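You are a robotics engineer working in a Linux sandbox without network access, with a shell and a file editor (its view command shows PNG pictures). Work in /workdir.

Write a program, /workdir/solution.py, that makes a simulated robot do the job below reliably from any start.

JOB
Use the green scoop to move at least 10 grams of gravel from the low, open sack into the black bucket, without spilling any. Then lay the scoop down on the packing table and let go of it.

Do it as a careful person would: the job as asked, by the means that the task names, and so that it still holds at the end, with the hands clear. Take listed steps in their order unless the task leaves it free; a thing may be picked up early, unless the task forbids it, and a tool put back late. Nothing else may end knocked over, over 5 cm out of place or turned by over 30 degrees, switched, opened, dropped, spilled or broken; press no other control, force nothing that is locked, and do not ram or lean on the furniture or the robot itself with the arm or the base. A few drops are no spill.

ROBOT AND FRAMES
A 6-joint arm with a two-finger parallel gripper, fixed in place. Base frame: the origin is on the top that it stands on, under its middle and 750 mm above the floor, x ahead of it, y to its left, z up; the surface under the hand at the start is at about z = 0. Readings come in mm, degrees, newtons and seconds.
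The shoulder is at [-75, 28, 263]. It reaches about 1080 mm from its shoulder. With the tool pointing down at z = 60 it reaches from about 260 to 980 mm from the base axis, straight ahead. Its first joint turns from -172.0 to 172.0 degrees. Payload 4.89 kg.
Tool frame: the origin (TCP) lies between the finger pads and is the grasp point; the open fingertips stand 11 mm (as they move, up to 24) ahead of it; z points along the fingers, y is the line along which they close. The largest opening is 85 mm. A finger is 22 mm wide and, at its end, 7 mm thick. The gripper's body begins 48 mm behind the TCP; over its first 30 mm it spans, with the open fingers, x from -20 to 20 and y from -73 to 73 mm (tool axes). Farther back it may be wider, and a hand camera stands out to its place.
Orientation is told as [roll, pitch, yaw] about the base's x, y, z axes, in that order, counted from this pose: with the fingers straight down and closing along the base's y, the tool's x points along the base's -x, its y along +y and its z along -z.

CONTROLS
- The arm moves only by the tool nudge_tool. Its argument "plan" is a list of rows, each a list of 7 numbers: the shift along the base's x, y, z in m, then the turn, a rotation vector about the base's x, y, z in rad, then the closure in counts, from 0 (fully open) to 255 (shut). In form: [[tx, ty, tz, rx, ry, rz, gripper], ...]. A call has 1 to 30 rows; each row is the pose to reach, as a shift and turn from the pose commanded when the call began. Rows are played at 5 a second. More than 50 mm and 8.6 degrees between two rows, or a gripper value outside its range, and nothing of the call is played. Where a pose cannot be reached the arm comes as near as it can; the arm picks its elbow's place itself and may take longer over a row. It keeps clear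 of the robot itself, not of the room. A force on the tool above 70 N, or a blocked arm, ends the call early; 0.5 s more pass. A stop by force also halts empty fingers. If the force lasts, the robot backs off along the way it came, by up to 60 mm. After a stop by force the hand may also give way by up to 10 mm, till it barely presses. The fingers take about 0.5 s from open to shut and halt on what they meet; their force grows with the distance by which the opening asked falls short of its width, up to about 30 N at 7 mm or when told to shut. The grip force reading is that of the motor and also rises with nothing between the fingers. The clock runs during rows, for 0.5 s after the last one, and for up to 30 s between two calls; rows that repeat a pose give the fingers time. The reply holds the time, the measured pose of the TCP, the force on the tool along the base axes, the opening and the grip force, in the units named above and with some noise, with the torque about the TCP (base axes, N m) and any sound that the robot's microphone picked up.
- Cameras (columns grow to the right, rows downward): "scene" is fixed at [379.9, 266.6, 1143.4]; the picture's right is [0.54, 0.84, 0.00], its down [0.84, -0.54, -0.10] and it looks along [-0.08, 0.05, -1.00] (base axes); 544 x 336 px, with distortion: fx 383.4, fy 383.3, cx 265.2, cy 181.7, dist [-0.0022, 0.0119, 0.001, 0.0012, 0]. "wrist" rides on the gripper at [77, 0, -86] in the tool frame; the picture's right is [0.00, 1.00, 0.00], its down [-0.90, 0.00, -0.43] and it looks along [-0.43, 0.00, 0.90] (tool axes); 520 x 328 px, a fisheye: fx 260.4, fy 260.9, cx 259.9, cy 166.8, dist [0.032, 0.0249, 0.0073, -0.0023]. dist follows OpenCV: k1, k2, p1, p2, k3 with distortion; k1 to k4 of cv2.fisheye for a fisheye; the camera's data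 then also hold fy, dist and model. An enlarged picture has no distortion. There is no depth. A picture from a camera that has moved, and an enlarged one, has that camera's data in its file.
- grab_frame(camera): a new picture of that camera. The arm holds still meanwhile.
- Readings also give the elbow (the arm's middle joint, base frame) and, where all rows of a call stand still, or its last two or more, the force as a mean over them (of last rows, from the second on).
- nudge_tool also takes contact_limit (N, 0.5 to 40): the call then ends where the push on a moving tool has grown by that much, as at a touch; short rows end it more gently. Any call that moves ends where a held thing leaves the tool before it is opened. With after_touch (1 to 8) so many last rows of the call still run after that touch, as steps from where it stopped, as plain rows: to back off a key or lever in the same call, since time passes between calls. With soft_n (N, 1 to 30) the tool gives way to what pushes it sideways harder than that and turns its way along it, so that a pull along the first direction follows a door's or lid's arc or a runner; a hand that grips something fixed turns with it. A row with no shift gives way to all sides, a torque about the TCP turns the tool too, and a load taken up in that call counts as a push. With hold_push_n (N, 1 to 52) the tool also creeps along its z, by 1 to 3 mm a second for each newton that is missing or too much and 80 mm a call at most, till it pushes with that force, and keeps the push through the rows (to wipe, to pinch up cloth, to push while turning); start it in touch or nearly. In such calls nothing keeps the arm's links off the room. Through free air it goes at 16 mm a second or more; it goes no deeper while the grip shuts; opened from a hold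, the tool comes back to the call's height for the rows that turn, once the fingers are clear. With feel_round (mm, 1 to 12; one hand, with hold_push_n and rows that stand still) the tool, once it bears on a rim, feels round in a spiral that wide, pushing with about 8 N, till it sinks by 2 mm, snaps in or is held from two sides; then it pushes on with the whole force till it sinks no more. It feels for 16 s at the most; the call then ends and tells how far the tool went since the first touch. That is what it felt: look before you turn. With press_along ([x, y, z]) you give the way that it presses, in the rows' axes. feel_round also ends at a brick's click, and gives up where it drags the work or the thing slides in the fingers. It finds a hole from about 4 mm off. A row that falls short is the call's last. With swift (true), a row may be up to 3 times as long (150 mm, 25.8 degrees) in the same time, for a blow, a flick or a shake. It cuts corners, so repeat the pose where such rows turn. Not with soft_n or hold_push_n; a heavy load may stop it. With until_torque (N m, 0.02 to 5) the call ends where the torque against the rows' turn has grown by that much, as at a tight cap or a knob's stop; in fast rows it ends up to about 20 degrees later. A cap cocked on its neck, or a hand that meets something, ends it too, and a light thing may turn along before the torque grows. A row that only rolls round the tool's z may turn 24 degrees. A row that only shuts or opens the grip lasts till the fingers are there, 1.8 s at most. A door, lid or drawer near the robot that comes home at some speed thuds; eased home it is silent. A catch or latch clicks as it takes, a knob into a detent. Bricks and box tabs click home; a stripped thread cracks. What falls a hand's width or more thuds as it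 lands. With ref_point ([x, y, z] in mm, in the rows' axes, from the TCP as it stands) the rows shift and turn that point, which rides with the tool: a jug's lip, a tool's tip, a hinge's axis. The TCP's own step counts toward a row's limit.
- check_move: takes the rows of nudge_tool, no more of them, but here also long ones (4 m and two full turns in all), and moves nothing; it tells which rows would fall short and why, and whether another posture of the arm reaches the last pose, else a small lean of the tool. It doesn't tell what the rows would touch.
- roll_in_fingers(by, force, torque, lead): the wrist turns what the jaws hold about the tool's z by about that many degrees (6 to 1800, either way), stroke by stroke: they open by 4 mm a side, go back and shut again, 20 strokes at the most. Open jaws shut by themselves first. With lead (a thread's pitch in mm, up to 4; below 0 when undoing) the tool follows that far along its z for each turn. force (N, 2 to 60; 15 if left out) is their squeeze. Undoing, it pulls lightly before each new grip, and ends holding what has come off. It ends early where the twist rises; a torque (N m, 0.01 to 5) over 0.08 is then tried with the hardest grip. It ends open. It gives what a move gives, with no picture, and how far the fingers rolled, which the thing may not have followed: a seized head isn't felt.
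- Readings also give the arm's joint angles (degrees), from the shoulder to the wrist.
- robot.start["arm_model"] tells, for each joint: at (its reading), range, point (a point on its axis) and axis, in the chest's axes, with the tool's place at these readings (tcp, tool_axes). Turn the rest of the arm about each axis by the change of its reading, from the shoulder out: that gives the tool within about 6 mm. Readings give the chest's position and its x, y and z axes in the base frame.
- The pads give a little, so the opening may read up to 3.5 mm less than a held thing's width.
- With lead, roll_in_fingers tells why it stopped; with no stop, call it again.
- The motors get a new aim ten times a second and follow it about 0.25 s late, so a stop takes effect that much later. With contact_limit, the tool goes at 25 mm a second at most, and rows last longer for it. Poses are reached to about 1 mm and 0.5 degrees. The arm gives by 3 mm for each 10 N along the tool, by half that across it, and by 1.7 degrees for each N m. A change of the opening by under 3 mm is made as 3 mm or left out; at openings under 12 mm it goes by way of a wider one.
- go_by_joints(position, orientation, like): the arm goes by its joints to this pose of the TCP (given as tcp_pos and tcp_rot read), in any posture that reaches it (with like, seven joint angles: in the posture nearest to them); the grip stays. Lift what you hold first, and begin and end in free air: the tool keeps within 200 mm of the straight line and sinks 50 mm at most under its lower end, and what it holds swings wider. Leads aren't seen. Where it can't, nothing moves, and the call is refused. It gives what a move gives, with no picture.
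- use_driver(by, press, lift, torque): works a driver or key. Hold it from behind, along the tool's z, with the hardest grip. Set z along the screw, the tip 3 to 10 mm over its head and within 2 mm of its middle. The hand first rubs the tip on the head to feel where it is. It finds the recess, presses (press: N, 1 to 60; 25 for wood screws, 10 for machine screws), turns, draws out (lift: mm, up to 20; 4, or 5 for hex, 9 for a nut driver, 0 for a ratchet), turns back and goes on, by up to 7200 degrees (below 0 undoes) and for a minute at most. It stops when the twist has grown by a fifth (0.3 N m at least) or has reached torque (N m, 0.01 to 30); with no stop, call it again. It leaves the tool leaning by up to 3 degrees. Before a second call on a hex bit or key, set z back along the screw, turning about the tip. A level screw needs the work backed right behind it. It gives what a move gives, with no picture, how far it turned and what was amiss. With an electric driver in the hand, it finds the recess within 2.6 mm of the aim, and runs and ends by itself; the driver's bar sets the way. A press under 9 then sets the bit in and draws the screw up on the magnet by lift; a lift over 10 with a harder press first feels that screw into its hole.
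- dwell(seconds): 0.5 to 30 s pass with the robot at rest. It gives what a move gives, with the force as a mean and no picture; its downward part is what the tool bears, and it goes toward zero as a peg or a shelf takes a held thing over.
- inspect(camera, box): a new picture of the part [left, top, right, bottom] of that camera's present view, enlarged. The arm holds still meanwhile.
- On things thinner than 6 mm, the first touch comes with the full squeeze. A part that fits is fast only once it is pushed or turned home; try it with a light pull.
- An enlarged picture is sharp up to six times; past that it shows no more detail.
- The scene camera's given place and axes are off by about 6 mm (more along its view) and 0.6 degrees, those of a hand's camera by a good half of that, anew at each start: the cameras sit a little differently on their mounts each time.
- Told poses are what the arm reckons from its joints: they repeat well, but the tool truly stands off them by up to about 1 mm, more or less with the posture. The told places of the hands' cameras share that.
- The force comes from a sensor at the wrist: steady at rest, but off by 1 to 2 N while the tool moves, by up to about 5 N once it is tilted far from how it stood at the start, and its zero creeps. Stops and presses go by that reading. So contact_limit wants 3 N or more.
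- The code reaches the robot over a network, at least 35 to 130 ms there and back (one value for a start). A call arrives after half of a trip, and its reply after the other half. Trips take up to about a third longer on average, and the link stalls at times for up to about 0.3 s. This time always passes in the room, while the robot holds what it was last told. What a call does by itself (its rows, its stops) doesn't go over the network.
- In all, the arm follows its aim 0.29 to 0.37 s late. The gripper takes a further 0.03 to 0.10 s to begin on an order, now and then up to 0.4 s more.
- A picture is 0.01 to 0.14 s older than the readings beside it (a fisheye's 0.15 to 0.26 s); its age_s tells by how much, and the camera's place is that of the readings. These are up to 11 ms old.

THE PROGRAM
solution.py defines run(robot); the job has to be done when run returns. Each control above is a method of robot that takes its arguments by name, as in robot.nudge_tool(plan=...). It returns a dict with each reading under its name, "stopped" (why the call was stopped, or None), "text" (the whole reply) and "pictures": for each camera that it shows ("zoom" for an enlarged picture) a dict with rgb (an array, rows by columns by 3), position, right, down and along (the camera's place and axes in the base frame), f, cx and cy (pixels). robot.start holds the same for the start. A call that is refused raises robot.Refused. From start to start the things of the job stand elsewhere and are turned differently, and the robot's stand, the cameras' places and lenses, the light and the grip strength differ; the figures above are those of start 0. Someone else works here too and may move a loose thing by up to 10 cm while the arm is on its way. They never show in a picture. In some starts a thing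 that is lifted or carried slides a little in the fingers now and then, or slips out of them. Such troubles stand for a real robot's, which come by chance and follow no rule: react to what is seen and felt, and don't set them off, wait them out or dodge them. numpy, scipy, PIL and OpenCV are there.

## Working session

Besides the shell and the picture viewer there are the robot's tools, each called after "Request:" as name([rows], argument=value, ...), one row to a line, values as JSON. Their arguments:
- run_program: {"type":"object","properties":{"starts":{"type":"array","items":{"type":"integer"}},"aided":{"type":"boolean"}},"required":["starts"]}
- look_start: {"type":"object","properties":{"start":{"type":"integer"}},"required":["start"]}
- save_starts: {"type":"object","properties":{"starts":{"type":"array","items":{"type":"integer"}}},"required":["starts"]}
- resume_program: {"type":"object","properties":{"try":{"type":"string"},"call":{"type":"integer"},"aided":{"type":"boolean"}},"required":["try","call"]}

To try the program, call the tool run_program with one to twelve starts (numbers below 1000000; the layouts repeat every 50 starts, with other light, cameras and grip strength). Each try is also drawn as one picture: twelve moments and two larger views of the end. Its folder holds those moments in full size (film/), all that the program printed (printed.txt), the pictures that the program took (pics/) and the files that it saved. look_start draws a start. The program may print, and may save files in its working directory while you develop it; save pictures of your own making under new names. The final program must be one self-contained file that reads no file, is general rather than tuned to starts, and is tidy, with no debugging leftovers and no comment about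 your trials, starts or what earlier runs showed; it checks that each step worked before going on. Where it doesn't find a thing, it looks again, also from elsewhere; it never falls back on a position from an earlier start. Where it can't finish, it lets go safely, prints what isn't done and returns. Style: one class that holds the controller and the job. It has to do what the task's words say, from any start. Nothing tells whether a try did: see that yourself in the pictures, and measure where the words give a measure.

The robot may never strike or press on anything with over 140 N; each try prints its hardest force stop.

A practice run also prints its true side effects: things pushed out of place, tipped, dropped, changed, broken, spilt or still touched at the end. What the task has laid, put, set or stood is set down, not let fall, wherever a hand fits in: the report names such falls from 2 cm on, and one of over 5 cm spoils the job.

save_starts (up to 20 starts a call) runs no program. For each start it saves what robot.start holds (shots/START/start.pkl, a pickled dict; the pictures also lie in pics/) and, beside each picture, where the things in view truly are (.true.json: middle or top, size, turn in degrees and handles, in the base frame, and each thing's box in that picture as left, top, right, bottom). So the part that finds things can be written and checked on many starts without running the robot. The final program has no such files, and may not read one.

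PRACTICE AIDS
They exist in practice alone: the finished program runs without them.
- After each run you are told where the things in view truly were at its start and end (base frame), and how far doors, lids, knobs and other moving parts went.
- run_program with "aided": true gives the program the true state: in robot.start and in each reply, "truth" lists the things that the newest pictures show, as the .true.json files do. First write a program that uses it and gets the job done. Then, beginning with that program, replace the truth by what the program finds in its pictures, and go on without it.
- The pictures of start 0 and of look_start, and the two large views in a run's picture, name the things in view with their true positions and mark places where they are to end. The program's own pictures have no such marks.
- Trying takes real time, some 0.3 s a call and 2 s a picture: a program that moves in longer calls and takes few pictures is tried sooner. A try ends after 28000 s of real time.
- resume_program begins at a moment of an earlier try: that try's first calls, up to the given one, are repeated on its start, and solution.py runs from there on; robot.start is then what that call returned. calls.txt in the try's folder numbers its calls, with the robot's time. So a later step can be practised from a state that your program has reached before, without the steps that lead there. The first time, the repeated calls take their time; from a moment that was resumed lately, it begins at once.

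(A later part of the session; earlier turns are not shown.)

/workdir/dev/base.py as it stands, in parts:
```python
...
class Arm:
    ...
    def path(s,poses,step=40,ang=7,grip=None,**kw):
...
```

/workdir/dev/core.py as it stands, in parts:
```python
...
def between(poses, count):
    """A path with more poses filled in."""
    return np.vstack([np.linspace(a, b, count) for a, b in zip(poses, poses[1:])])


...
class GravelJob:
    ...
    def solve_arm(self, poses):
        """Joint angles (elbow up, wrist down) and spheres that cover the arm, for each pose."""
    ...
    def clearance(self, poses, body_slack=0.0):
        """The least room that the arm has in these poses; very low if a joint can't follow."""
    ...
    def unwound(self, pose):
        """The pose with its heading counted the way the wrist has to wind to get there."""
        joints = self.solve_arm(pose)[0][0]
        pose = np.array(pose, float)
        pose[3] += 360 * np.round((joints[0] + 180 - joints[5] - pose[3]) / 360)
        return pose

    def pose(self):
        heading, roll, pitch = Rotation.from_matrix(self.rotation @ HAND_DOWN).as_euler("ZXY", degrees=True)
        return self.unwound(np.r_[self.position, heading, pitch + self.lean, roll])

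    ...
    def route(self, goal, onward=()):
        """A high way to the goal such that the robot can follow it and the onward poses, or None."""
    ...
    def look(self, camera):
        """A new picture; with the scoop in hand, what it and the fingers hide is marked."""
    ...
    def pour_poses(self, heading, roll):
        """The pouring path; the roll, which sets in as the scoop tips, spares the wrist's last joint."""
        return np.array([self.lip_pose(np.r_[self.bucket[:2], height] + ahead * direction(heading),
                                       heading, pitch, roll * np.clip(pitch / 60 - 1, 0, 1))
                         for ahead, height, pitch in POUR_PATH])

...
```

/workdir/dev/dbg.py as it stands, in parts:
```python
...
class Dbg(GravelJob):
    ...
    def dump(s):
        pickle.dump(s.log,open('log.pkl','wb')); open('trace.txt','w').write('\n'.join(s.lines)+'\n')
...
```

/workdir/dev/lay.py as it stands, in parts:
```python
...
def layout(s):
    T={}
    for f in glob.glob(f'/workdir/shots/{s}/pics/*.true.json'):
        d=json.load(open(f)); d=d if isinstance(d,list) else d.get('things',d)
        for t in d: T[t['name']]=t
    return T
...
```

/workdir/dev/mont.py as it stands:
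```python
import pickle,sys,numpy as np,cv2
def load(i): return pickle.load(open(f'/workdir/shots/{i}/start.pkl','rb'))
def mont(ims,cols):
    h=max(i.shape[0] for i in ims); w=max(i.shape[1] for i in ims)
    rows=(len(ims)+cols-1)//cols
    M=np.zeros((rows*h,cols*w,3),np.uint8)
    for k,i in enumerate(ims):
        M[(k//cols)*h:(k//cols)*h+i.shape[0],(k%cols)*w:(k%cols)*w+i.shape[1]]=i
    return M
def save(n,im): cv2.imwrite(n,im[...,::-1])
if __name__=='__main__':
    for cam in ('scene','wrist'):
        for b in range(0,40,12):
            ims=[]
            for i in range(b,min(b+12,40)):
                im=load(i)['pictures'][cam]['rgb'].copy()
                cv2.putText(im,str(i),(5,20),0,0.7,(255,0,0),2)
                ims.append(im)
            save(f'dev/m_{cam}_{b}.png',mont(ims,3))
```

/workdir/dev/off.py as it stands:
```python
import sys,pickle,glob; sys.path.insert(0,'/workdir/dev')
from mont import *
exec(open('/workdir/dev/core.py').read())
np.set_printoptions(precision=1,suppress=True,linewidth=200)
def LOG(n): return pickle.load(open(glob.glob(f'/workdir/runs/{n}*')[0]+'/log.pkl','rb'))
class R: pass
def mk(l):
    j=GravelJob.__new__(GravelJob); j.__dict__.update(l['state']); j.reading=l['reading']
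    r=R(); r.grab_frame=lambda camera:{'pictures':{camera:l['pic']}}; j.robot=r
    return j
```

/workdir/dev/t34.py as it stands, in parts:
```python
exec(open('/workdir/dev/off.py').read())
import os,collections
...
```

View /workdir/runs/036_start47/film.png

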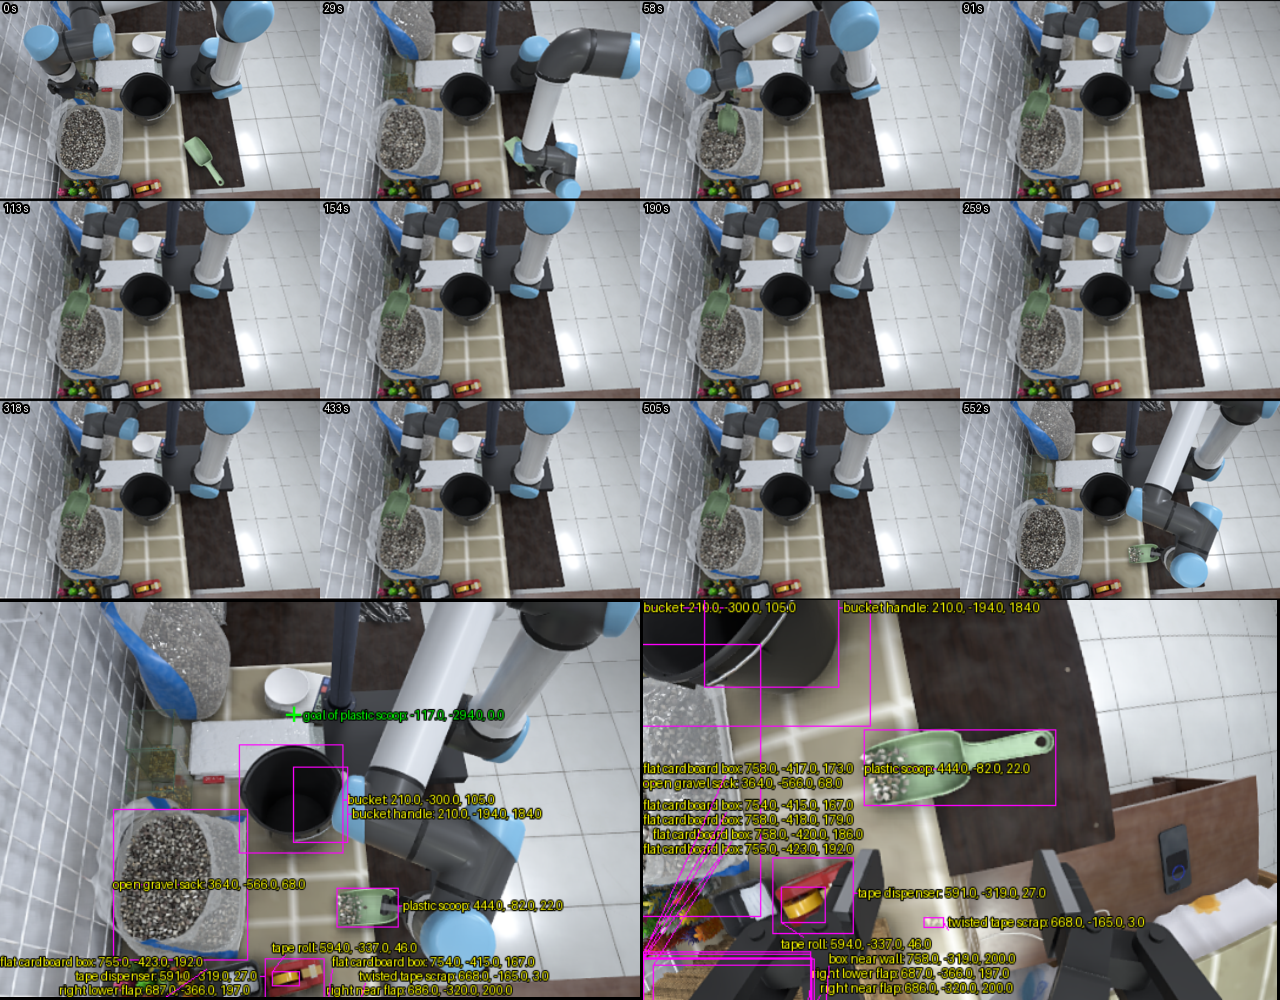

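```bash
cd /workdir && cat > dev/verify.py <<'EOF'
"""python3 dev/verify.py RUN  -> montage of bucket close-ups and last wrist picture for each start"""
import sys,glob,json,cv2,numpy as np,re
sys.path.insert(0,'/workdir/dev')
from core import *
from PIL import Image
tiles=[]
for d in sorted(glob.glob(f'/workdir/runs/{sys.argv[1]}_start*'),key=lambda d:int(d.split('start')[1])):
    z=sorted(glob.glob(d+'/pics/*zoom*.png'),key=lambda f:int(f.split('/')[-1].split('_')[0]))
    w=sorted(glob.glob(d+'/pics/*wrist*.png'),key=lambda f:int(f.split('/')[-1].split('_')[0]))
    w=[f for f in w if 'zoom' not in f]
    a=cv2.resize(cv2.imread(z[-1]),(300,260)) if z else np.zeros((260,300,3),np.uint8)
    a=(255*(a/255.)**0.6).astype(np.uint8)
    b=cv2.resize(cv2.imread(w[-1]),(300,190))
    t=np.vstack([a,b]); cv2.putText(t,d.split('start')[1],(5,22),0,0.8,(0,255,255),2); tiles.append(t)
    print(d,len(z),repr(open(d+'/printed.txt').read()[:200]))
cols=5 if len(tiles)<=10 else 6
while len(tiles)%cols: tiles.append(np.zeros_like(tiles[0]))
cv2.imwrite('/workdir/dev/verify.png',np.vstack([np.hstack(tiles[i:i+cols]) for i in range(0,len(tiles),cols)]))
EOF
python3 dev/verify.py 036; cat dev/emb.py; cat dev/x12.py; cat dev/t17.py; sed -n 1,40p dev/t34.py
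```

```text
/workdir/runs/036_start40 1 ''
/workdir/runs/036_start41 1 ''
/workdir/runs/036_start42 1 ''
/workdir/runs/036_start43 1 'Trouble: the scoop has left the fingers.\n'
/workdir/runs/036_start44 1 ''
/workdir/runs/036_start45 1 ''
/workdir/runs/036_start46 1 ''
/workdir/runs/036_start47 0 'Trouble: the arm cannot tip the scoop over the bucket.\nTrouble: the arm cannot tip the scoop over the bucket.\nTrouble: the arm cannot tip the scoop over the bucket.\nTrouble: the arm cannot tip the sco'
/workdir/runs/036_start48 1 ''
/workdir/runs/036_start49 1 ''
"""python3 dev/emb.py xfile [RUN IDX]: build solution.py with the logged state embedded"""
import sys,pickle,glob,base64
src=open('/workdir/dev/core.py').read()+open('/workdir/dev/dbg.py').read()
if len(sys.argv)>2:
    L=pickle.load(open(glob.glob(f'/workdir/runs/{sys.argv[2]}*')[0]+'/log.pkl','rb'))
    src+='\nimport base64\nSTATE=pickle.loads(base64.b64decode(%r))\n'%base64.b64encode(pickle.dumps(L[int(sys.argv[3])]['state']))
open('/workdir/solution.py','w').write(src+open(f'/workdir/dev/{sys.argv[1]}.py').read())
class Faulty(Dbg):
    faults=['sack','count']
    def sight_sack(s):
        r=super().sight_sack()
        if 'sack' in s.faults: s.faults.remove('sack'); raise RuntimeError('injected')
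        return r
    def check_bucket(s,h):
        super().check_bucket(h)
        if 'count' in s.faults: s.faults.remove('count'); print('first count',s.delivered); s.delivered=0.
def run(robot):
    j=Faulty.restore(robot,STATE)
    j.track_scoop()
    try: j.run()
    finally: j.dump(); print('\n'.join(l[:100] for l in j.lines if l.startswith(('DONE','gravel','check'))),j.delivered)
from lay import *
import time
class Fake:
    Refused=KeyError
    def __init__(s,st): s.start=st
    def check_move(s,plan): return {'text':'ok'}
def job(s):
    st=pickle.load(open(f'/workdir/shots/{s}/start.pkl','rb')); j=GravelJob(Fake(st)); T=layout(s); k=T['open gravel sack']; back=k['yaw']+90
    j.sack={'centre':np.r_[np.array(k['centre'])[:2]+15*direction(back)[:2],120],'back':back,'half':np.array([100,150.])}
    j.bucket=np.r_[T['bucket']['centre'][:2],208]; j.scoop=np.r_[T['plastic scoop']['centre'][:2],T['plastic scoop']['yaw']]
    return j
if __name__=='__main__':
  for s in range(40):
    j=job(s); t=time.time()
    try:
        way=j.plan_grip(); room=j.way_down(way[-1])[0]; o=f'grip lean {-way[-1,4]:.0f} skew {wrapped(way[-1,3]-j.scoop[2]):.0f} room {room:.0f} push {np.linalg.norm(way[:3,:2]-way[-1,:2],axis=1).round()}'
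        j.grip_point=GRIP_POINT; j.lean=-way[-1,4]; p=way[-1].copy(); p[4]=0; r,w=j.way_down(p); o+=f' lift room {r:.0f} top {w[0,:3].round()}'
    except RuntimeError as e: o=str(e)
    t1=time.time()-t; t=time.time()
    j.grip_point=GRIP_POINT; j.lean=50.
    place,way=j.plan_rest(); o+=f' | rest {j.in_sack_frame(np.r_[place[:2],0])[:2].round()} hand {way[-1,4]-j.lean:.0f}'
    print(s,o,f'{t1:.1f} {time.time()-t:.1f}')
exec(open('/workdir/dev/off.py').read())
import os,collections
M=collections.defaultdict(list)
for run in sorted(glob.glob(sys.argv[1])):
    if not os.path.exists(run+'/log.pkl'): continue
    n=os.path.basename(run)[9:]
    L=pickle.load(open(run+'/log.pkl','rb'))
    sv=[l for l in L if l['tag']=='survey']
    if len(sv)!=5: M['survey pictures'].append((-len(sv),n))
    l=sv[-3]; M['inspect bucket'].append((locate_bucket(l["pic"],l["state"]["bucket"],150)[1],n))
    sack=next(l['state']['sack'] for l in L if l['state']['sack'] is not None)
    M['agreement'].append((surface_height([sv[-2]['pic'],sv[-1]['pic']],sack['centre'])[1],n))
    M['half depth'].append((sack['half'][0],n)); M['half len'].append((sack['half'][1],n)); M['level'].append((sack['centre'][2],n)); M['back'].append((sack['back'],n))
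    M['sack x'].append((sack['centre'][0],n))
    first=True
    for i,l in enumerate(L):
        s=l['state']; p=l['pic']
        if l['tag'] in('take_scoop','lay_down') and s['grip_point'] is None and p.get('model')=='fisheye' and l['reading']['opening']>45 and n!='1001':
            z=l['reading']['tcp_pos'][2]
            if n=='1006' and i>14 and i<100: continue
            M['overlap z%d'%(60 if z<70 else 95 if z<110 else 165 if z<200 else 330)].append((find_lying_scoop(p)[1],f'{n}:{i}'))
        if s['grip_point'] is not None: M['opening'].append((l['reading']['opening'],n))
        if l['tag']=='fill_scoop' and first and 'hidden' in p:
            first=False; j=mk(l)
            grid = level_grid(j.sack["centre"], 170, 2.0, j.sack["centre"][2])
            inside = np.linalg.norm(j.in_sack_frame(grid)[..., :2] / j.sack["half"], axis=2) < 0.8
            seen = cv2.erode(rectify(p, grid)[1].astype(np.uint8), np.ones((7, 7), np.uint8)) > 0
            g = graininess(p, grid, 2.0)[inside & seen]; M['gravel n'].append((g.size,n)); M['gravel share'].append((np.mean(g>0.045),n)); M['gravel p30'].append((np.percentile(g,30),n))
    for t in open(run+'/trace.txt'):
        if t.startswith('track'): w=t.split(); M['q '+w[2]].append((float(w[w.index('q')+1]),f'{n}:{w[1]}'))
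for k,v in M.items():
    v.sort(); print(k,len(v),'low',[(round(float(a),2),b) for a,b in v[:4]],'median',round(float(np.median([a for a,b in v])),2),'max',round(float(v[-1][0]),2))
```

View /workdir/dev/verify.png

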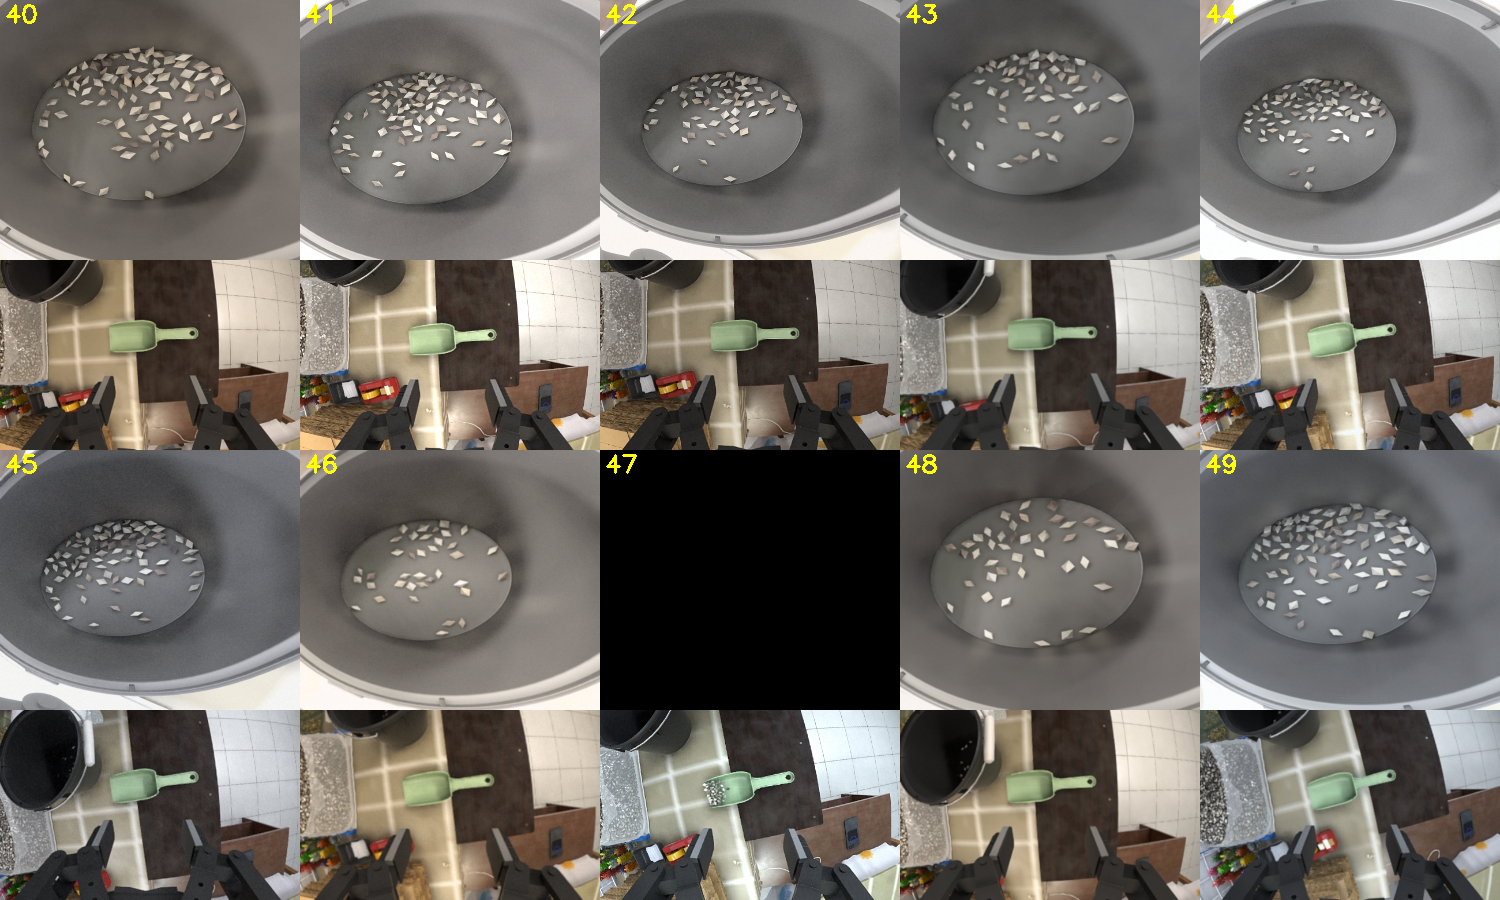

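Request:
save_starts(starts=[40,41,42,43,44,45,46,47,48,49])

```text
shots/40: start.pkl, pics/000_scene.true.json, pics/000_wrist.true.json
shots/41: start.pkl, pics/000_scene.true.json, pics/000_wrist.true.json
shots/42: start.pkl, pics/000_scene.true.json, pics/000_wrist.true.json
shots/43: start.pkl, pics/000_scene.true.json, pics/000_wrist.true.json
shots/44: start.pkl, pics/000_scene.true.json, pics/000_wrist.true.json
shots/45: start.pkl, pics/000_scene.true.json, pics/000_wrist.true.json
shots/46: start.pkl, pics/000_scene.true.json, pics/000_wrist.true.json
shots/47: start.pkl, pics/000_scene.true.json, pics/000_wrist.true.json
shots/48: start.pkl, pics/000_scene.true.json, pics/000_wrist.true.json
shots/49: start.pkl, pics/000_scene.true.json, pics/000_wrist.true.json
```

```bash
cd /workdir && cat dev/lay.py; cat dev/off.py; cd dev && python3 - <<'EOF'
from lay import *
for s in range(50):
    T=layout(s); k=T.get('open gravel sack'); b=T.get('bucket'); c=T.get('plastic scoop')
    st=pickle.load(open(f'/workdir/shots/{s}/start.pkl','rb'))
    print(s,k and (k['centre'][:2],k['yaw']),b and b['centre'][:2],c and (c['centre'][:2],c['yaw']),np.round(st['pictures']['scene']['position']),st['joint angles'][0])
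EOF
```

```text
from off import *
import json
def layout(s):
    T={}
    for f in glob.glob(f'/workdir/shots/{s}/pics/*.true.json'):
        d=json.load(open(f)); d=d if isinstance(d,list) else d.get('things',d)
        for t in d: T[t['name']]=t
    return T
if __name__=='__main__':
    print(layout(3)['plastic scoop'])
    for s in range(40):
        T=layout(s); k=T['open gravel sack']; back=k['yaw']+90; R=attitude([back,0,0])
        loc=lambda n:((np.array(T[n]['centre'])-k['centre'])@R)[:2].round().astype(int)
        print(s,'back',back,'base',((np.array([60,0,0])-k['centre'])@R)[:2].round().astype(int),'scoop',loc('plastic scoop'),int(wrapped(T['plastic scoop']['yaw']-back)),'bucket',loc('bucket'))
import sys,pickle,glob; sys.path.insert(0,'/workdir/dev')
from mont import *
exec(open('/workdir/dev/core.py').read())
np.set_printoptions(precision=1,suppress=True,linewidth=200)
def LOG(n): return pickle.load(open(glob.glob(f'/workdir/runs/{n}*')[0]+'/log.pkl','rb'))
class R: pass
def mk(l):
    j=GravelJob.__new__(GravelJob); j.__dict__.update(l['state']); j.reading=l['reading']
    r=R(); r.grab_frame=lambda camera:{'pictures':{camera:l['pic']}}; j.robot=r
    return j
0 ([566.0, 464.0], -90.0) [206.0, 353.0] ([116.0, 569.0], -4.0) [ 380.  267. 1143.] 78.4
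1 ([566.0, 464.0], -90.0) [300.0, 310.0] ([144.0, 567.0], 75.0) [ 558.  372. 1133.] -12.9
2 ([566.0, 513.0], -90.0) [300.0, 360.0] ([60.0, 545.0], 127.0) [ 267.  104. 1103.] 90.7
3 ([566.0, 464.0], -90.0) [300.0, 310.0] ([59.0, 570.0], -91.0) [ 261.  531. 1134.] 57.4
4 ([566.0, 413.0], -90.0) [267.0, 291.0] ([27.0, 443.0], 68.0) [ 328.  406. 1148.] 43.4
5 ([566.0, 463.0], -90.0) [300.0, 310.0] ([59.0, 564.0], 51.0) [ 368.  558. 1189.] -11.3
6 ([566.0, 413.0], -90.0) [300.0, 260.0] ([119.0, 561.0], -73.0) [ 598.  368. 1117.] 62.8
7 ([566.0, 463.0], -90.0) [266.0, 363.0] ([194.0, 576.0], -3.0) [ 542.  474. 1070.] 89.2
8 ([566.0, 463.0], -90.0) [300.0, 310.0] ([21.0, 438.0], 12.0) [ 523.  530. 1114.] 43.3
9 ([566.0, 463.0], -90.0) [300.0, 310.0] ([141.0, 522.0], -14.0) [ 598.  328. 1103.] 66.9
10 ([566.0, 463.0], -90.0) [300.0, 310.0] ([80.0, 512.0], 172.0) [ 237.  675. 1082.] 33.7
11 ([566.0, 414.0], -90.0) [300.0, 260.0] ([53.0, 442.0], -127.0) [ 210.  345. 1144.] 11.5
12 ([566.0, 463.0], -90.0) [300.0, 310.0] ([213.0, 541.0], -12.0) [ 496.  411. 1464.] 80.7
13 ([566.0, 414.0], -90.0) [300.0, 260.0] ([100.0, 561.0], -120.0) [ 558.  468. 1135.] 2.3
14 ([566.0, 463.0], -90.0) [300.0, 310.0] ([41.0, 544.0], 31.0) [ 302.  173. 1537.] 59.1
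15 ([566.0, 463.0], -90.0) [300.0, 310.0] ([60.0, 425.0], 53.0) [ 208.  550. 1465.] 36.2
16 ([566.0, 463.0], -90.0) [300.0, 310.0] ([42.0, 372.0], 93.0) [ 288.  749. 1429.] 20.6
17 ([566.0, 464.0], -90.0) [300.0, 310.0] ([132.0, 567.0], 104.0) [ 298.  510. 1128.] 53.2
18 ([566.0, 464.0], -90.0) [300.0, 310.0] ([120.0, 375.0], 82.0) [ 610.  283. 1411.] 51.5
19 ([566.0, 463.0], -90.0) [300.0, 310.0] ([87.0, 360.0], 111.0) [ 583.  292. 1077.] 76.3
20 ([566.0, 414.0], -90.0) [300.0, 260.0] ([31.0, 414.0], 13.0) [ 214.  358. 1151.] 6.2
21 ([566.0, 464.0], -90.0) [300.0, 310.0] ([126.0, 593.0], -125.0) [ 294.  505. 1160.] 0.1
22 ([566.0, 463.0], -90.0) [300.0, 310.0] ([169.0, 596.0], 100.0) [ 136.  626. 1076.] 33.1
23 ([566.0, 513.0], -90.0) [261.0, 373.0] ([177.0, 565.0], 175.0) [  23.  486. 1399.] 28.5
24 ([566.0, 413.0], -90.0) [300.0, 260.0] ([70.0, 532.0], 43.0) [ 223.  522. 1175.] 22.6
25 ([566.0, 513.0], -90.0) [300.0, 360.0] ([41.0, 581.0], 9.0) [ 345.  802. 1098.] 36.7
26 ([566.0, 513.0], -90.0) [244.0, 383.0] ([59.0, 393.0], 83.0) [ 477.  272. 1108.] 88.2
27 ([566.0, 513.0], -90.0) [274.0, 383.0] ([39.0, 454.0], 60.0) [ 165.  666. 1087.] 39.3
28 ([566.0, 463.0], -90.0) [265.0, 332.0] ([95.0, 597.0], -57.0) [  49.  657. 1107.] 19.2
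29 ([566.0, 463.0], -90.0) [258.0, 326.0] ([83.0, 482.0], 90.0) [ 251.  510. 1083.] 29.6
30 ([566.0, 413.0], -90.0) [300.0, 260.0] ([110.0, 479.0], -167.0) [ 345.  680. 1059.] 17.0
31 ([566.0, 513.0], -90.0) [300.0, 360.0] ([69.0, 490.0], -109.0) [ 341.  591. 1097.] 48.8
32 ([566.0, 414.0], -90.0) [300.0, 260.0] ([194.0, 510.0], 176.0) [ 504.  349. 1093.] 77.2
33 ([566.0, 463.0], -90.0) [300.0, 310.0] ([67.0, 612.0], -52.0) [ -28.  246. 1123.] 28.3
34 ([566.0, 413.0], -90.0) [300.0, 260.0] ([66.0, 445.0], 57.0) [ 422.  800. 1406.] 34.7
35 ([566.0, 513.0], -90.0) [300.0, 360.0] ([100.0, 592.0], 75.0) [ 331.  512. 1128.] 91.8
36 ([566.0, 513.0], -90.0) [300.0, 360.0] ([245.0, 621.0], -173.0) [ 350.  671. 1069.] 23.1
37 ([728.0, -72.0], -135.0) [441.0, 28.0] ([314.0, 224.0], -111.0) [ 804.  -15. 1084.] 29.3
38 ([566.0, 463.0], -90.0) [300.0, 310.0] ([108.0, 350.0], 100.0) [ 174.  588. 1080.] 41.9
39 ([566.0, 513.0], -90.0) [300.0, 360.0] ([46.0, 416.0], 34.0) [ 561.  687. 1431.] 45.2
40 ([566.0, 464.0], -90.0) [300.0, 310.0] ([77.0, 514.0], 163.0) [ 253.  524. 1134.] 11.8
41 ([566.0, 464.0], -90.0) [300.0, 310.0] ([78.0, 588.0], -60.0) [ 446.  622. 1154.] 67.2
42 ([566.0, 413.0], -90.0) [300.0, 260.0] ([65.0, 492.0], 117.0) [ 524.  402. 1129.] 76.2
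43 ([566.0, 414.0], -90.0) [300.0, 260.0] ([25.0, 461.0], -65.0) [ 266.  596. 1132.] -9.4
44 ([566.0, 513.0], -90.0) [300.0, 360.0] ([142.0, 603.0], 10.0) [ 621.  583. 1097.] 70.4
45 ([728.0, -72.0], -135.0) [431.0, 7.0] ([294.0, 211.0], -150.0) [ 287.  261. 1113.] -31.9
46 ([566.0, 513.0], -90.0) [247.0, 368.0] ([170.0, 651.0], 90.0) [  78.  628. 1060.] 41.0
47 ([364.0, -566.0], -180.0) [210.0, -300.0] ([486.0, -42.0], -151.0) [ 654. -280. 1122.] -78.6
48 ([566.0, 463.0], -90.0) [300.0, 310.0] ([37.0, 338.0], 47.0) [ 286.  240. 1494.] 58.3
49 ([566.0, 413.0], -90.0) [300.0, 260.0] ([158.0, 499.0], 11.0) [ 210.  360. 1476.] 37.1
```

Request:
look_start(start=47)

```text
t: 0.0
tcp_pos: [301.8, -523.1, 414.3]
tcp_rot: [0.0, 0.0, 0.0]
wrist_force: [0.0, 0.0, 0.0]
wrist_torque: [0.0, 0.0, 0.0]
opening: 85.1
grasp_force: 0.0
joint angles: [-78.6, 9.4, 0.0, 84.4, 93.8, 90.0, -78.6]
elbow: [81.0, -66.9, 682.2]
chest position: [-0.1, -0.0, 262.9]
chest axes: [[1.0, 0.0, 0.0], [0.0, 1.0, 0.0], [0.0, 0.0, 1.0]]
pictures: runs/038_start47/pics/000_scene.png, runs/038_start47/pics/000_wrist.png
```

View /workdir/runs/038_start47/pics/000_scene.png

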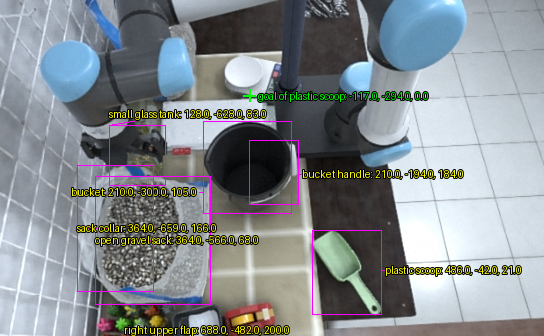

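```bash
cd /workdir && cat > dev/x13.py <<'EOF'
class Probe(Dbg):
    def plan_pour(s):
        n=len(s.lines)
        print('pose',s.pose(),'lean',s.lean,'grip',s.grip_point,'joints',s.reading['joint angles'],'bucket',s.bucket,'sack',s.sack)
        s.look('scene')
        start=s.pose()[3]
        for heading in start+np.arange(-180,180,15):
            poses=s.pour_poses(heading,0)
            c=[round(s.clearance(between(poses,4),b)) for b in (0,100)]
            n=len(s.lines)
            ok=s.route(poses[0],poses[1:]) is not None if c[1]>0 else None
            print(round(heading),round(s.unwound(poses[0])[3]),c,ok,s.solve_arm(poses[[0,-1]])[0].round().tolist(),[l[:260] for l in s.lines[n:n+1]])
        raise SystemExit
def run(robot):
    j=Probe(robot)
    try: j.run()
    except SystemExit: pass
    finally: j.dump()
EOF
python3 dev/emb.py x13
```

```text
(no output)
```

Request:
run_program(starts=[47], aided=true)

```text
start 47: the program ran to its end; ended at 118 s after 87 calls; force stops 0; side effects: spilled 18 ml or g; spilled 18 ml, and the words allow no drop; scoop is still touched; something was spilt; picture: runs/039_start47/film.png
truly, at the start (base frame, mm): plastic scoop middle [486.0, -42.0, 21.0], turned -151.0 degrees; open gravel sack middle [364.0, -566.0, 68.0], turned -180.0 degrees; bucket middle [210.0, -300.0, 105.0], turned -180.0 degrees; packing table top top [-117.0, -294.0, 0.0], turned 180.0 degrees; sack collar middle [364.0, -659.0, 166.0], its own corners [[516.0, -567.0, 131.0], [214.0, -566.0, 131.0], [282.0, -694.0, 226.0], [464.0, -692.0, 211.0]], 18% lying open; small glass tank middle [128.0, -628.0, 83.0], turned 180.0 degrees; bucket handle middle [210.0, -194.0, 184.0], turned to 93.0 degrees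 (shut 93.0, open -93.0); right upper flap middle [688.0, -482.0, 200.0], turned to 0.4 degrees (shut 90.0, open 0.0); right far flap middle [688.0, -528.0, 197.0], turned to 0.0 degrees (shut 90.0, open 0.0)
truly, at the end (base frame, mm): plastic scoop middle [281.0, -546.0, 256.0], turned -25.0 degrees; open gravel sack middle [364.0, -566.0, 68.0], turned -180.0 degrees; bucket middle [205.0, -301.0, 105.0], turned 179.0 degrees; packing table top top [-117.0, -294.0, 0.0], turned 180.0 degrees; sack collar middle [364.0, -659.0, 166.0], its own corners [[516.0, -567.0, 131.0], [214.0, -566.0, 131.0], [282.0, -694.0, 226.0], [464.0, -692.0, 211.0]], 18% lying open; small glass tank middle [128.0, -628.0, 83.0], turned 180.0 degrees; small glass tank middle [13.0, -640.0, 83.0], turned 180.0 degrees; bucket handle middle [207.0, -195.0, 184.0], turned to 93.0 degrees (shut 93.0, open -93.0); polythene bag middle [-14.0, -410.0, 35.0]; polythene bag middle [-10.0, -406.0, 28.0]; polythene bag middle [-14.0, -404.0, 32.0]; polythene bag pack middle [-10.0, -407.0, 20.0], turned 179.0 degrees; polythene bag pack middle [3.0, -387.0, 7.0], turned 179.0 degrees; plastic fern middle [551.0, -535.0, 21.0], turned -180.0 degrees; variegated plastic plant middle [559.0, -572.0, 34.0], turned -180.0 degrees; plastic grass plant middle [556.0, -612.0, 50.0], turned -180.0 degrees
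truly, parts that move: bucket handle turns from 93 (shut) to -93 (open) degrees: 93 at the start, 93 to 93 on the way, 93 at the end; right upper flap turns from 90 (shut) to 0 (open) degrees: 0.4 at the start, 0.4 to 0.4 on the way, 0.4 at the end; right far flap turns from 90 (shut) to 0 (open) degrees: 0 at the start, 0 to 0 on the way, 0 at the end; right lower flap turns from 90 (shut) to 0 (open) degrees: 0 at the start, 0 to 0 on the way, 0 at the end; right near flap turns from 90 (shut) to 0 (open) degrees: 0.1 at the start, 0.1 to 0.1 on the way, 0.1 at the end; box near wall turns from 0 (shut) to 90 (open) degrees: -0 at the start, -0 to -0 on the way, -0 at the end; tape roll turns from 0 (shut) to 360 (open) degrees: -0 at the start, -0 to -0 on the way, -0 at the end; left near flap turns from 90 (shut) to 0 (open) degrees: 0.1 at the start, 0.1 to 0.1 on the way, 0.1 at the end
each).
STOP  out of reach 103.3 [222.2, -519.7, 268.0] [-0.1, 61.8, 155.4] [3.3, 0.7, -0.7] [0.07, 0.61, -0.27] 35.0 34.8
Trouble: a move ended early (out of reach).
STOP  out of reach 104.3 [222.2, -519.7, 268.2] [-0.1, 61.8, 155.4] [3.5, 0.7, -1.0] [0.05, 0.58, -0.29] 35.0 34.6
Trouble: a move ended early (out of reach).
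STOP  out of reach 105.3 [222.2, -519.7, 268.2] [-0.1, 61.8, 155.4] [3.1, 0.6, -0.7] [0.07, 0.59, -0.25] 35.0 34.9
Trouble: a move ended early (out of reach).
STOP  out of reach 106.4 [222.2, -519.7, 268.2] [-0.1, 61.8, 155.4] [3.3, 0.8, -0.7] [0.06, 0.6, -0.28] 35.0 34.9
Trouble: a move ended early (out of reach).
STOP  out of reach 107.4 [222.2, -519.7, 268.2] [-0.1, 61.8, 155.4] [3.5, 0.5, -0.8] [0.08, 0.61, -0.26] 35.0 35.1
Trouble: a move ended early (out of reach).
STOP  out of reach 108.4 [222.2, -519.7, 268.2] [-0.1, 61.8, 155.4] [3.3, 0.6, -0.8] [0.08, 0.6, -0.28] 35.0 34.8
Trouble: a move ended early (out of reach).
STOP  out of reach 109.4 [222.2, -519.7, 268.2] [-0.1, 61.8, 155.4] [3.3, 0.6, -0.7] [0.07, 0.61, -0.27] 35.0 34.9
Trouble: a move ended early (out of reach).
STOP  out of reach 110.5 [222.2, -519.7, 268.2] [-0.1, 61.8, 155.4] [3.3, 0.7, -0.6] [0.07, 0.63, -0.28] 35.0 35.0
Trouble: a move ended early (out of reach).
STOP  out of reach 111.5 [222.2, -519.7, 268.2] [-0.1, 61.8, 155.4] [3.2, 0.8, -0.9] [0.06, 0.58, -0.27] 35.0 34.2
Trouble: a move ended early (out of reach).
STOP  out of reach 112.5 [222.2, -519.7, 268.2] [-0.1, 61.8, 155.4] [3.2, 0.7, -0.7] [0.07, 0.61, -0.27] 35.0 34.9
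Trouble: a move ended early (out of reach).
STOP  out of reach 113.6 [222.2, -519.7, 268.2] [-0.1, 61.8, 155.4] [3.2, 0.7, -0.7] [0.07, 0.6, -0.26] 35.0 35.1
Trouble: a move ended early (out of reach).
STOP  out of reach 114.6 [222.2, -519.7, 268.2] [-0.1, 61.8, 155.4] [3.3, 0.6, -0.6] [0.08, 0.61, -0.26] 35.0 34.9
Trouble: a move ended early (out of reach).
STOP  out of reach 115.6 [222.2, -519.7, 268.2] [-0.1, 61.8, 155.4] [3.1, 0.7, -0.6] [0.08, 0.61, -0.26] 35.0 35.1
Trouble: a move ended early (out of reach).
STOP  out of reach 116.7 [222.2, -519.7, 268.2] [-0.1, 61.8, 155.4] [3.1, 0.6, -0.7] [0.08, 0.6, -0.26] 35.0 34.4
Trouble: a move ended early (out of reach).
STOP  out of reach 117.7 [222.2, -519.7, 268.2] [-0.1, 61.8, 155.4] [2.9, 0.6, -0.7] [0.07, 0.58, -0.25] 35.0 34.6
Trouble: a move ended early (out of reach).
Not done: less than 10 g of gravel was seen in the bucket.
Not done: the scoop was not seen lying on the table.
```

```bash
cd /workdir && head -12 runs/039_start47/printed.txt | cut -c1-250; grep -v "^  File\|^    \|^Traceback\|^$" runs/039_start47/trace.txt | head -70 | cut -c1-330
```

```text
LOST fill_scoop stopped in row 7: the held thing left the tool; the commanded pose is now the measured one 41.5 [413.1, -271.4, 365.2] [-0.1, 25.3, -122.5] [2.0, 0.3, -0.3] [0.03, 0.25, 0.08] 0.0 28.2
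HEARD fill_scoop 41.5 ['heard: thud']
Trouble: the scoop has left the fingers.
STOP fill_scoop out of reach 102.2 [222.1, -520.0, 264.2] [0.0, 61.8, 155.5] [4.0, 0.5, -0.6] [0.12, 0.67, -0.27] 35.0 35.1
Trouble: a move ended early (out of reach).
STOP  out of reach 103.3 [222.2, -519.7, 268.0] [-0.1, 61.8, 155.4] [3.3, 0.7, -0.7] [0.07, 0.61, -0.27] 35.0 34.8
Trouble: a move ended early (out of reach).
STOP  out of reach 104.3 [222.2, -519.7, 268.2] [-0.1, 61.8, 155.4] [3.5, 0.7, -1.0] [0.05, 0.58, -0.29] 35.0 34.6
Trouble: a move ended early (out of reach).
STOP  out of reach 105.3 [222.2, -519.7, 268.2] [-0.1, 61.8, 155.4] [3.1, 0.6, -0.7] [0.07, 0.59, -0.25] 35.0 34.9
Trouble: a move ended early (out of reach).
STOP  out of reach 106.4 [222.2, -519.7, 268.2] [-0.1, 61.8, 155.4] [3.3, 0.8, -0.7] [0.06, 0.6, -0.28] 35.0 34.9
  play  1.6 [301.8, -523.1, 414.3] [0.0, 0.0, 0.0] [-0.1, 0.0, 0.0] [0.0, -0.01, 0.0] 85.1 0.0 clr 
bucket 1 True 0.63 [ 215.9 -303.   208. ]
  play survey 5.5 [241.2, -353.2, 400.2] [-0.1, 20.1, -62.9] [-0.6, -0.2, -0.4] [0.07, -0.11, -0.03] 85.1 0.0 clr 
bucket 2 True 0.54 [ 206.9 -303.   208. ]
  play survey 8.5 [345.7, -506.9, 360.2] [0.1, -10.0, -64.5] [-0.2, 0.6, -0.1] [-0.13, -0.01, 0.0] 85.1 0.1 clr 
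  play survey 10.6 [273.2, -541.5, 360.3] [0.1, -10.0, -64.5] [0.2, 0.2, -0.5] [-0.06, 0.06, -0.02] 85.1 0.1 clr 
DONE survey 10.6 () None load 0.0 delivered 0.0 lean 0.0 scoop None {'centre': array([ 359.9, -582. ,  122. ]), 'back': np.float64(-89.35616810083214), 'half': array([ 99.8, 154.3])}
scoop 5 [487.6 -44.1 209.1] ([486.0, -42.0, 21.0], -151.0, 0)
  play take_scoop 15.4 [549.1, -51.0, 330.2] [-0.1, 19.8, -6.1] [-1.4, -0.8, -0.6] [0.09, -0.19, -0.05] 85.1 0.0 clr 283
bucket 6 False 0.06 [ 206.9 -303.   208. ]
bucket 7 True 0.64 [ 206.9 -303.   208. ]
scoop 7 [483.4 -45.6 208.4] ([486.0, -42.0, 21.0], -151.0, 0)
  play take_scoop 19.6 [524.0, -24.1, 164.0] [0.0, 25.1, 28.4] [-1.5, -1.2, -0.5] [0.07, -0.19, 0.0] 61.9 0.1 clr 248
scoop 8 [485.9 -44.3 208.3] ([486.0, -42.0, 21.0], -151.0, 0)
  play take_scoop 22.1 [525.9, -22.2, 94.0] [0.0, 25.1, 28.4] [-2.1, -1.4, -0.4] [0.1, -0.25, -0.01] 61.9 0.1 clr 210
scoop 9 [486.8 -43.5 208.4] ([486.0, -42.0, 21.0], -151.0, 0)
  play take_scoop 24.8 [526.8, -22.2, 59.2] [0.0, 25.1, 28.4] [-1.9, -0.9, 0.2] [0.07, -0.25, 0.04] 61.9 0.0 clr 194
scoop 10 [486.8 -43.  208.4] ([486.0, -42.0, 21.0], -151.0, 0)
  play take_scoop 27.1 [527.2, -21.3, 33.7] [0.0, 25.1, 28.4] [-1.9, -0.9, -0.6] [0.03, -0.21, 0.03] 61.9 0.1 clr 185
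  play take_scoop 28.9 [527.2, -21.3, 33.7] [0.0, 25.1, 28.4] [-1.7, -0.9, -0.3] [0.05, -0.19, 0.03] 35.3 34.9 clr 185
  play take_scoop 31.3 [526.5, -21.2, 94.1] [0.0, 25.0, 28.4] [-1.7, -0.3, -1.3] [-0.04, -0.19, 0.01] 35.3 34.2 clr 211
  play take_scoop 34.5 [527.3, -21.0, 363.5] [0.0, 25.1, 28.4] [-1.2, -1.2, -1.1] [0.11, -0.16, -0.03] 35.0 34.3 clr 299
track 12 take_scoop [-48.2   0.   35.4] 26.3 q 0.97 lip [ 374.7 -103.6  325.7] pitch 1.3 c [485.1 -43.9 348. ] ([485.0, -44.0, 350.0], -152.0, 1)
DONE take_scoop 34.5 () None load 0.0 delivered 0.0 lean 26.3 scoop [486.8 -43.  208.4] 
  play fill_scoop 39.5 [441.3, -210.1, 365.3] [0.2, 25.1, -85.6] [0.3, 0.3, -0.9] [0.03, 0.0, 0.03] 34.6 32.1 clr 164
RuntimeError: the scoop has left the fingers
  play  43.1 [413.2, -271.5, 365.3] [0.0, 25.2, -122.4] [2.1, 0.5, -0.1] [0.01, 0.26, 0.08] 0.0 28.4 clr 149
  play  44.7 [413.2, -271.5, 365.3] [0.0, 25.2, -122.4] [2.1, 0.5, -0.3] [0.01, 0.26, 0.09] 0.0 28.0 clr 149
scoop 13 [ 392.2 -209.4   58.6] ([388.0, -210.0, 21.0], 59.0, 0)
  play take_scoop 49.1 [444.3, -242.2, 330.0] [0.1, 20.1, -32.2] [-1.0, -0.4, -0.5] [0.07, -0.15, -0.05] 0.0 27.9 clr 136
bucket 14 True 0.36 [ 206.9 -303.   208. ]
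scoop 14 [ 386.  -211.1   58.3] ([388.0, -210.0, 21.0], 59.0, 0)
  play take_scoop 54.7 [381.0, -243.4, 169.6] [0.0, -0.1, -121.8] [-0.6, 0.1, 0.0] [-0.03, -0.08, 0.01] 61.2 0.2 clr 19
scoop 15 [ 385.3 -210.1   58. ] ([388.0, -210.0, 21.0], 59.0, 0)
  play take_scoop 57.1 [372.3, -244.7, 100.5] [0.1, -0.1, -121.8] [-0.1, 0.1, 0.8] [-0.01, -0.02, 0.02] 61.2 0.1 clr 7
scoop 16 [ 385.1 -210.3   58.1] ([388.0, -210.0, 21.0], 59.0, 0)
  play take_scoop 59.9 [361.1, -249.3, 65.4] [0.1, 0.0, -121.8] [-0.7, -0.1, 0.0] [0.01, -0.06, 0.0] 61.2 0.0 clr -2
scoop 17 [ 385.4 -210.3   58.1] ([388.0, -210.0, 21.0], 59.0, 0)
  play take_scoop 62.2 [360.9, -249.3, 40.0] [0.1, -0.1, -121.8] [-0.3, -0.3, 0.2] [0.03, -0.04, -0.03] 61.2 0.1 clr -1
  play take_scoop 64.0 [361.0, -249.4, 40.1] [0.1, -0.1, -121.8] [-0.4, -0.1, 0.4] [0.01, -0.07, -0.02] 35.0 34.5 clr -1
  play take_scoop 66.5 [372.1, -245.2, 100.4] [0.1, -0.1, -121.8] [-0.5, 0.3, -0.7] [-0.08, -0.06, -0.03] 35.0 34.4 clr 7
  play take_scoop 70.1 [379.9, -242.4, 410.6] [0.1, -0.1, -121.8] [0.0, 0.1, -0.6] [-0.05, 0.03, -0.02] 34.6 34.8 clr 185
track 19 take_scoop [-59.    0.   34.6] 48.8 q 0.96 lip [ 431.2 -159.9  249.6] pitch 48.8 c [ 395.3 -218.1  357.2] ([396.0, -217.0, 358.0], 58.0, 48)
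DONE take_scoop 70.1 () None load 0.0 delivered 0.0 lean 48.8 scoop [ 385.4 -210.3   58.1] 
  play fill_scoop 74.2 [402.3, -368.6, 377.5] [0.0, 25.0, 155.7] [1.7, 1.2, 0.0] [-0.15, 0.33, -0.12] 34.6 34.6 clr 170
track 20 fill_scoop [-59.    0.   34.6] 48.8 q 0.97 lip [ 544.3 -433.1  273.1] pitch 23.8 c [ 446.4 -388.8  341.8] ([448.0, -389.0, 343.0], -24.0, 23)
bucket 20 False 0.01 [ 206.9 -303.   208. ]
gravel 20 True
  play fill_scoop 77.8 [209.7, -513.9, 319.3] [0.4, 48.7, 155.9] [2.9, 0.9, 0.5] [-0.04, 0.49, -0.23] 34.6 35.3 clr 71
  play dig 81.5 [186.6, -503.5, 332.2] [-0.2, 6.9, 155.6] [0.2, -0.2, -0.9] [0.03, 0.05, 0.0] 33.8 35.0 clr 67
track 21 dig [-62.1   0.   36.8] 50.8 q 0.9 lip [ 287.4 -549.2  176.3] pitch 44.0 c [ 217.2 -517.4  277.8] ([220.0, -519.0, 281.0], -24.0, 44)
  play dig 83.7 [185.6, -502.9, 286.1] [0.1, 8.6, 155.6] [0.7, -0.2, 0.2] [0.03, 0.14, 0.0] 33.8 34.0 clr 69
  play dig 88.5 [240.7, -527.9, 232.1] [0.1, 8.8, 155.6] [-5.5, 2.5, 7.2] [0.03, 0.19, 0.0] 33.8 34.5 clr 42
  play dig 90.7 [253.2, -533.2, 230.7] [0.1, 13.4, 155.5] [-7.8, 3.7, 3.7] [0.39, 0.79, 0.02] 33.8 35.4 clr 39
track 22 dig [-64.7   0.   34. ] 56.5 q 0.88 lip [ 366.7 -585.1   79.5] pitch 41.5 c [ 292.5 -551.5  177.6] ([290.0, -550.0, 179.0], -25.0, 43)
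  play dig 93.6 [275.6, -543.0, 215.8] [-0.1, 20.6, 155.5] [-7.4, 4.3, 2.0] [0.34, 1.07, -0.04] 33.8 35.3 clr 32
track 23 dig [-64.7   0.   34. ] 56.5 q 0.91 lip [ 405.5 -602.7   83. ] pitch 34.0 c [ 320.3 -564.1  169.6] ([318.0, -562.0, 170.0], -24.0, 36)
  play dig 96.4 [266.7, -540.1, 239.4] [0.2, 30.0, 155.7] [1.9, 0.5, -1.6] [0.05, 0.54, -0.11] 33.8 34.4 clr 40
track 24 dig [-64.7   0.   34. ] 56.5 q 0.89 lip [ 410.1 -604.7  127. ] pitch 26.0 c [ 314.7 -561.6  199.8] ([315.0, -562.0, 202.0], -24.0, 27)
  play dig 99.6 [245.1, -529.7, 266.3] [0.2, 38.4, 155.7] [2.9, 0.4, -1.2] [0.05, 0.62, -0.16] 33.8 34.6 clr 53
track 25 dig [-64.7   0.   34. ] 56.5 q 0.9 lip [ 400.9 -600.6  177. ] pitch 18.0 c [ 297.3 -553.7  234.5] ([298.0, -554.0, 237.0], -24.0, 19)
DONE dig 99.6 (np.float64(-24.356168100832136), 44) None load 0.0 delivered 0.0 lean 56.5 scoop [ 385.4 -210.3   58.1] 
  play fill_scoop 102.2 [222.1, -520.0, 264.2] [0.0, 61.8, 155.5] [4.0, 0.5, -0.6] [0.12, 0.67, -0.27] 35.0 35.1 clr 73
RuntimeError: a move ended early (out of reach)
  play  103.3 [222.2, -519.7, 268.0] [-0.1, 61.8, 155.4] [3.3, 0.7, -0.7] [0.07, 0.61, -0.27] 35.0 34.8 clr 65
  play  104.3 [222.2, -519.7, 268.2] [-0.1, 61.8, 155.4] [3.5, 0.7, -1.0] [0.05, 0.58, -0.29] 35.0 34.6 clr 65
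  play  105.3 [222.2, -519.7, 268.2] [-0.1, 61.8, 155.4] [3.1, 0.6, -0.7] [0.07, 0.59, -0.25] 35.0 34.9 clr 65
  play  106.4 [222.2, -519.7, 268.2] [-0.1, 61.8, 155.4] [3.3, 0.8, -0.7] [0.06, 0.6, -0.28] 35.0 34.9 clr 65
  play  107.4 [222.2, -519.7, 268.2] [-0.1, 61.8, 155.4] [3.5, 0.5, -0.8] [0.08, 0.61, -0.26] 35.0 35.1 clr 65
  play  108.4 [222.2, -519.7, 268.2] [-0.1, 61.8, 155.4] [3.3, 0.6, -0.8] [0.08, 0.6, -0.28] 35.0 34.8 clr 65
```

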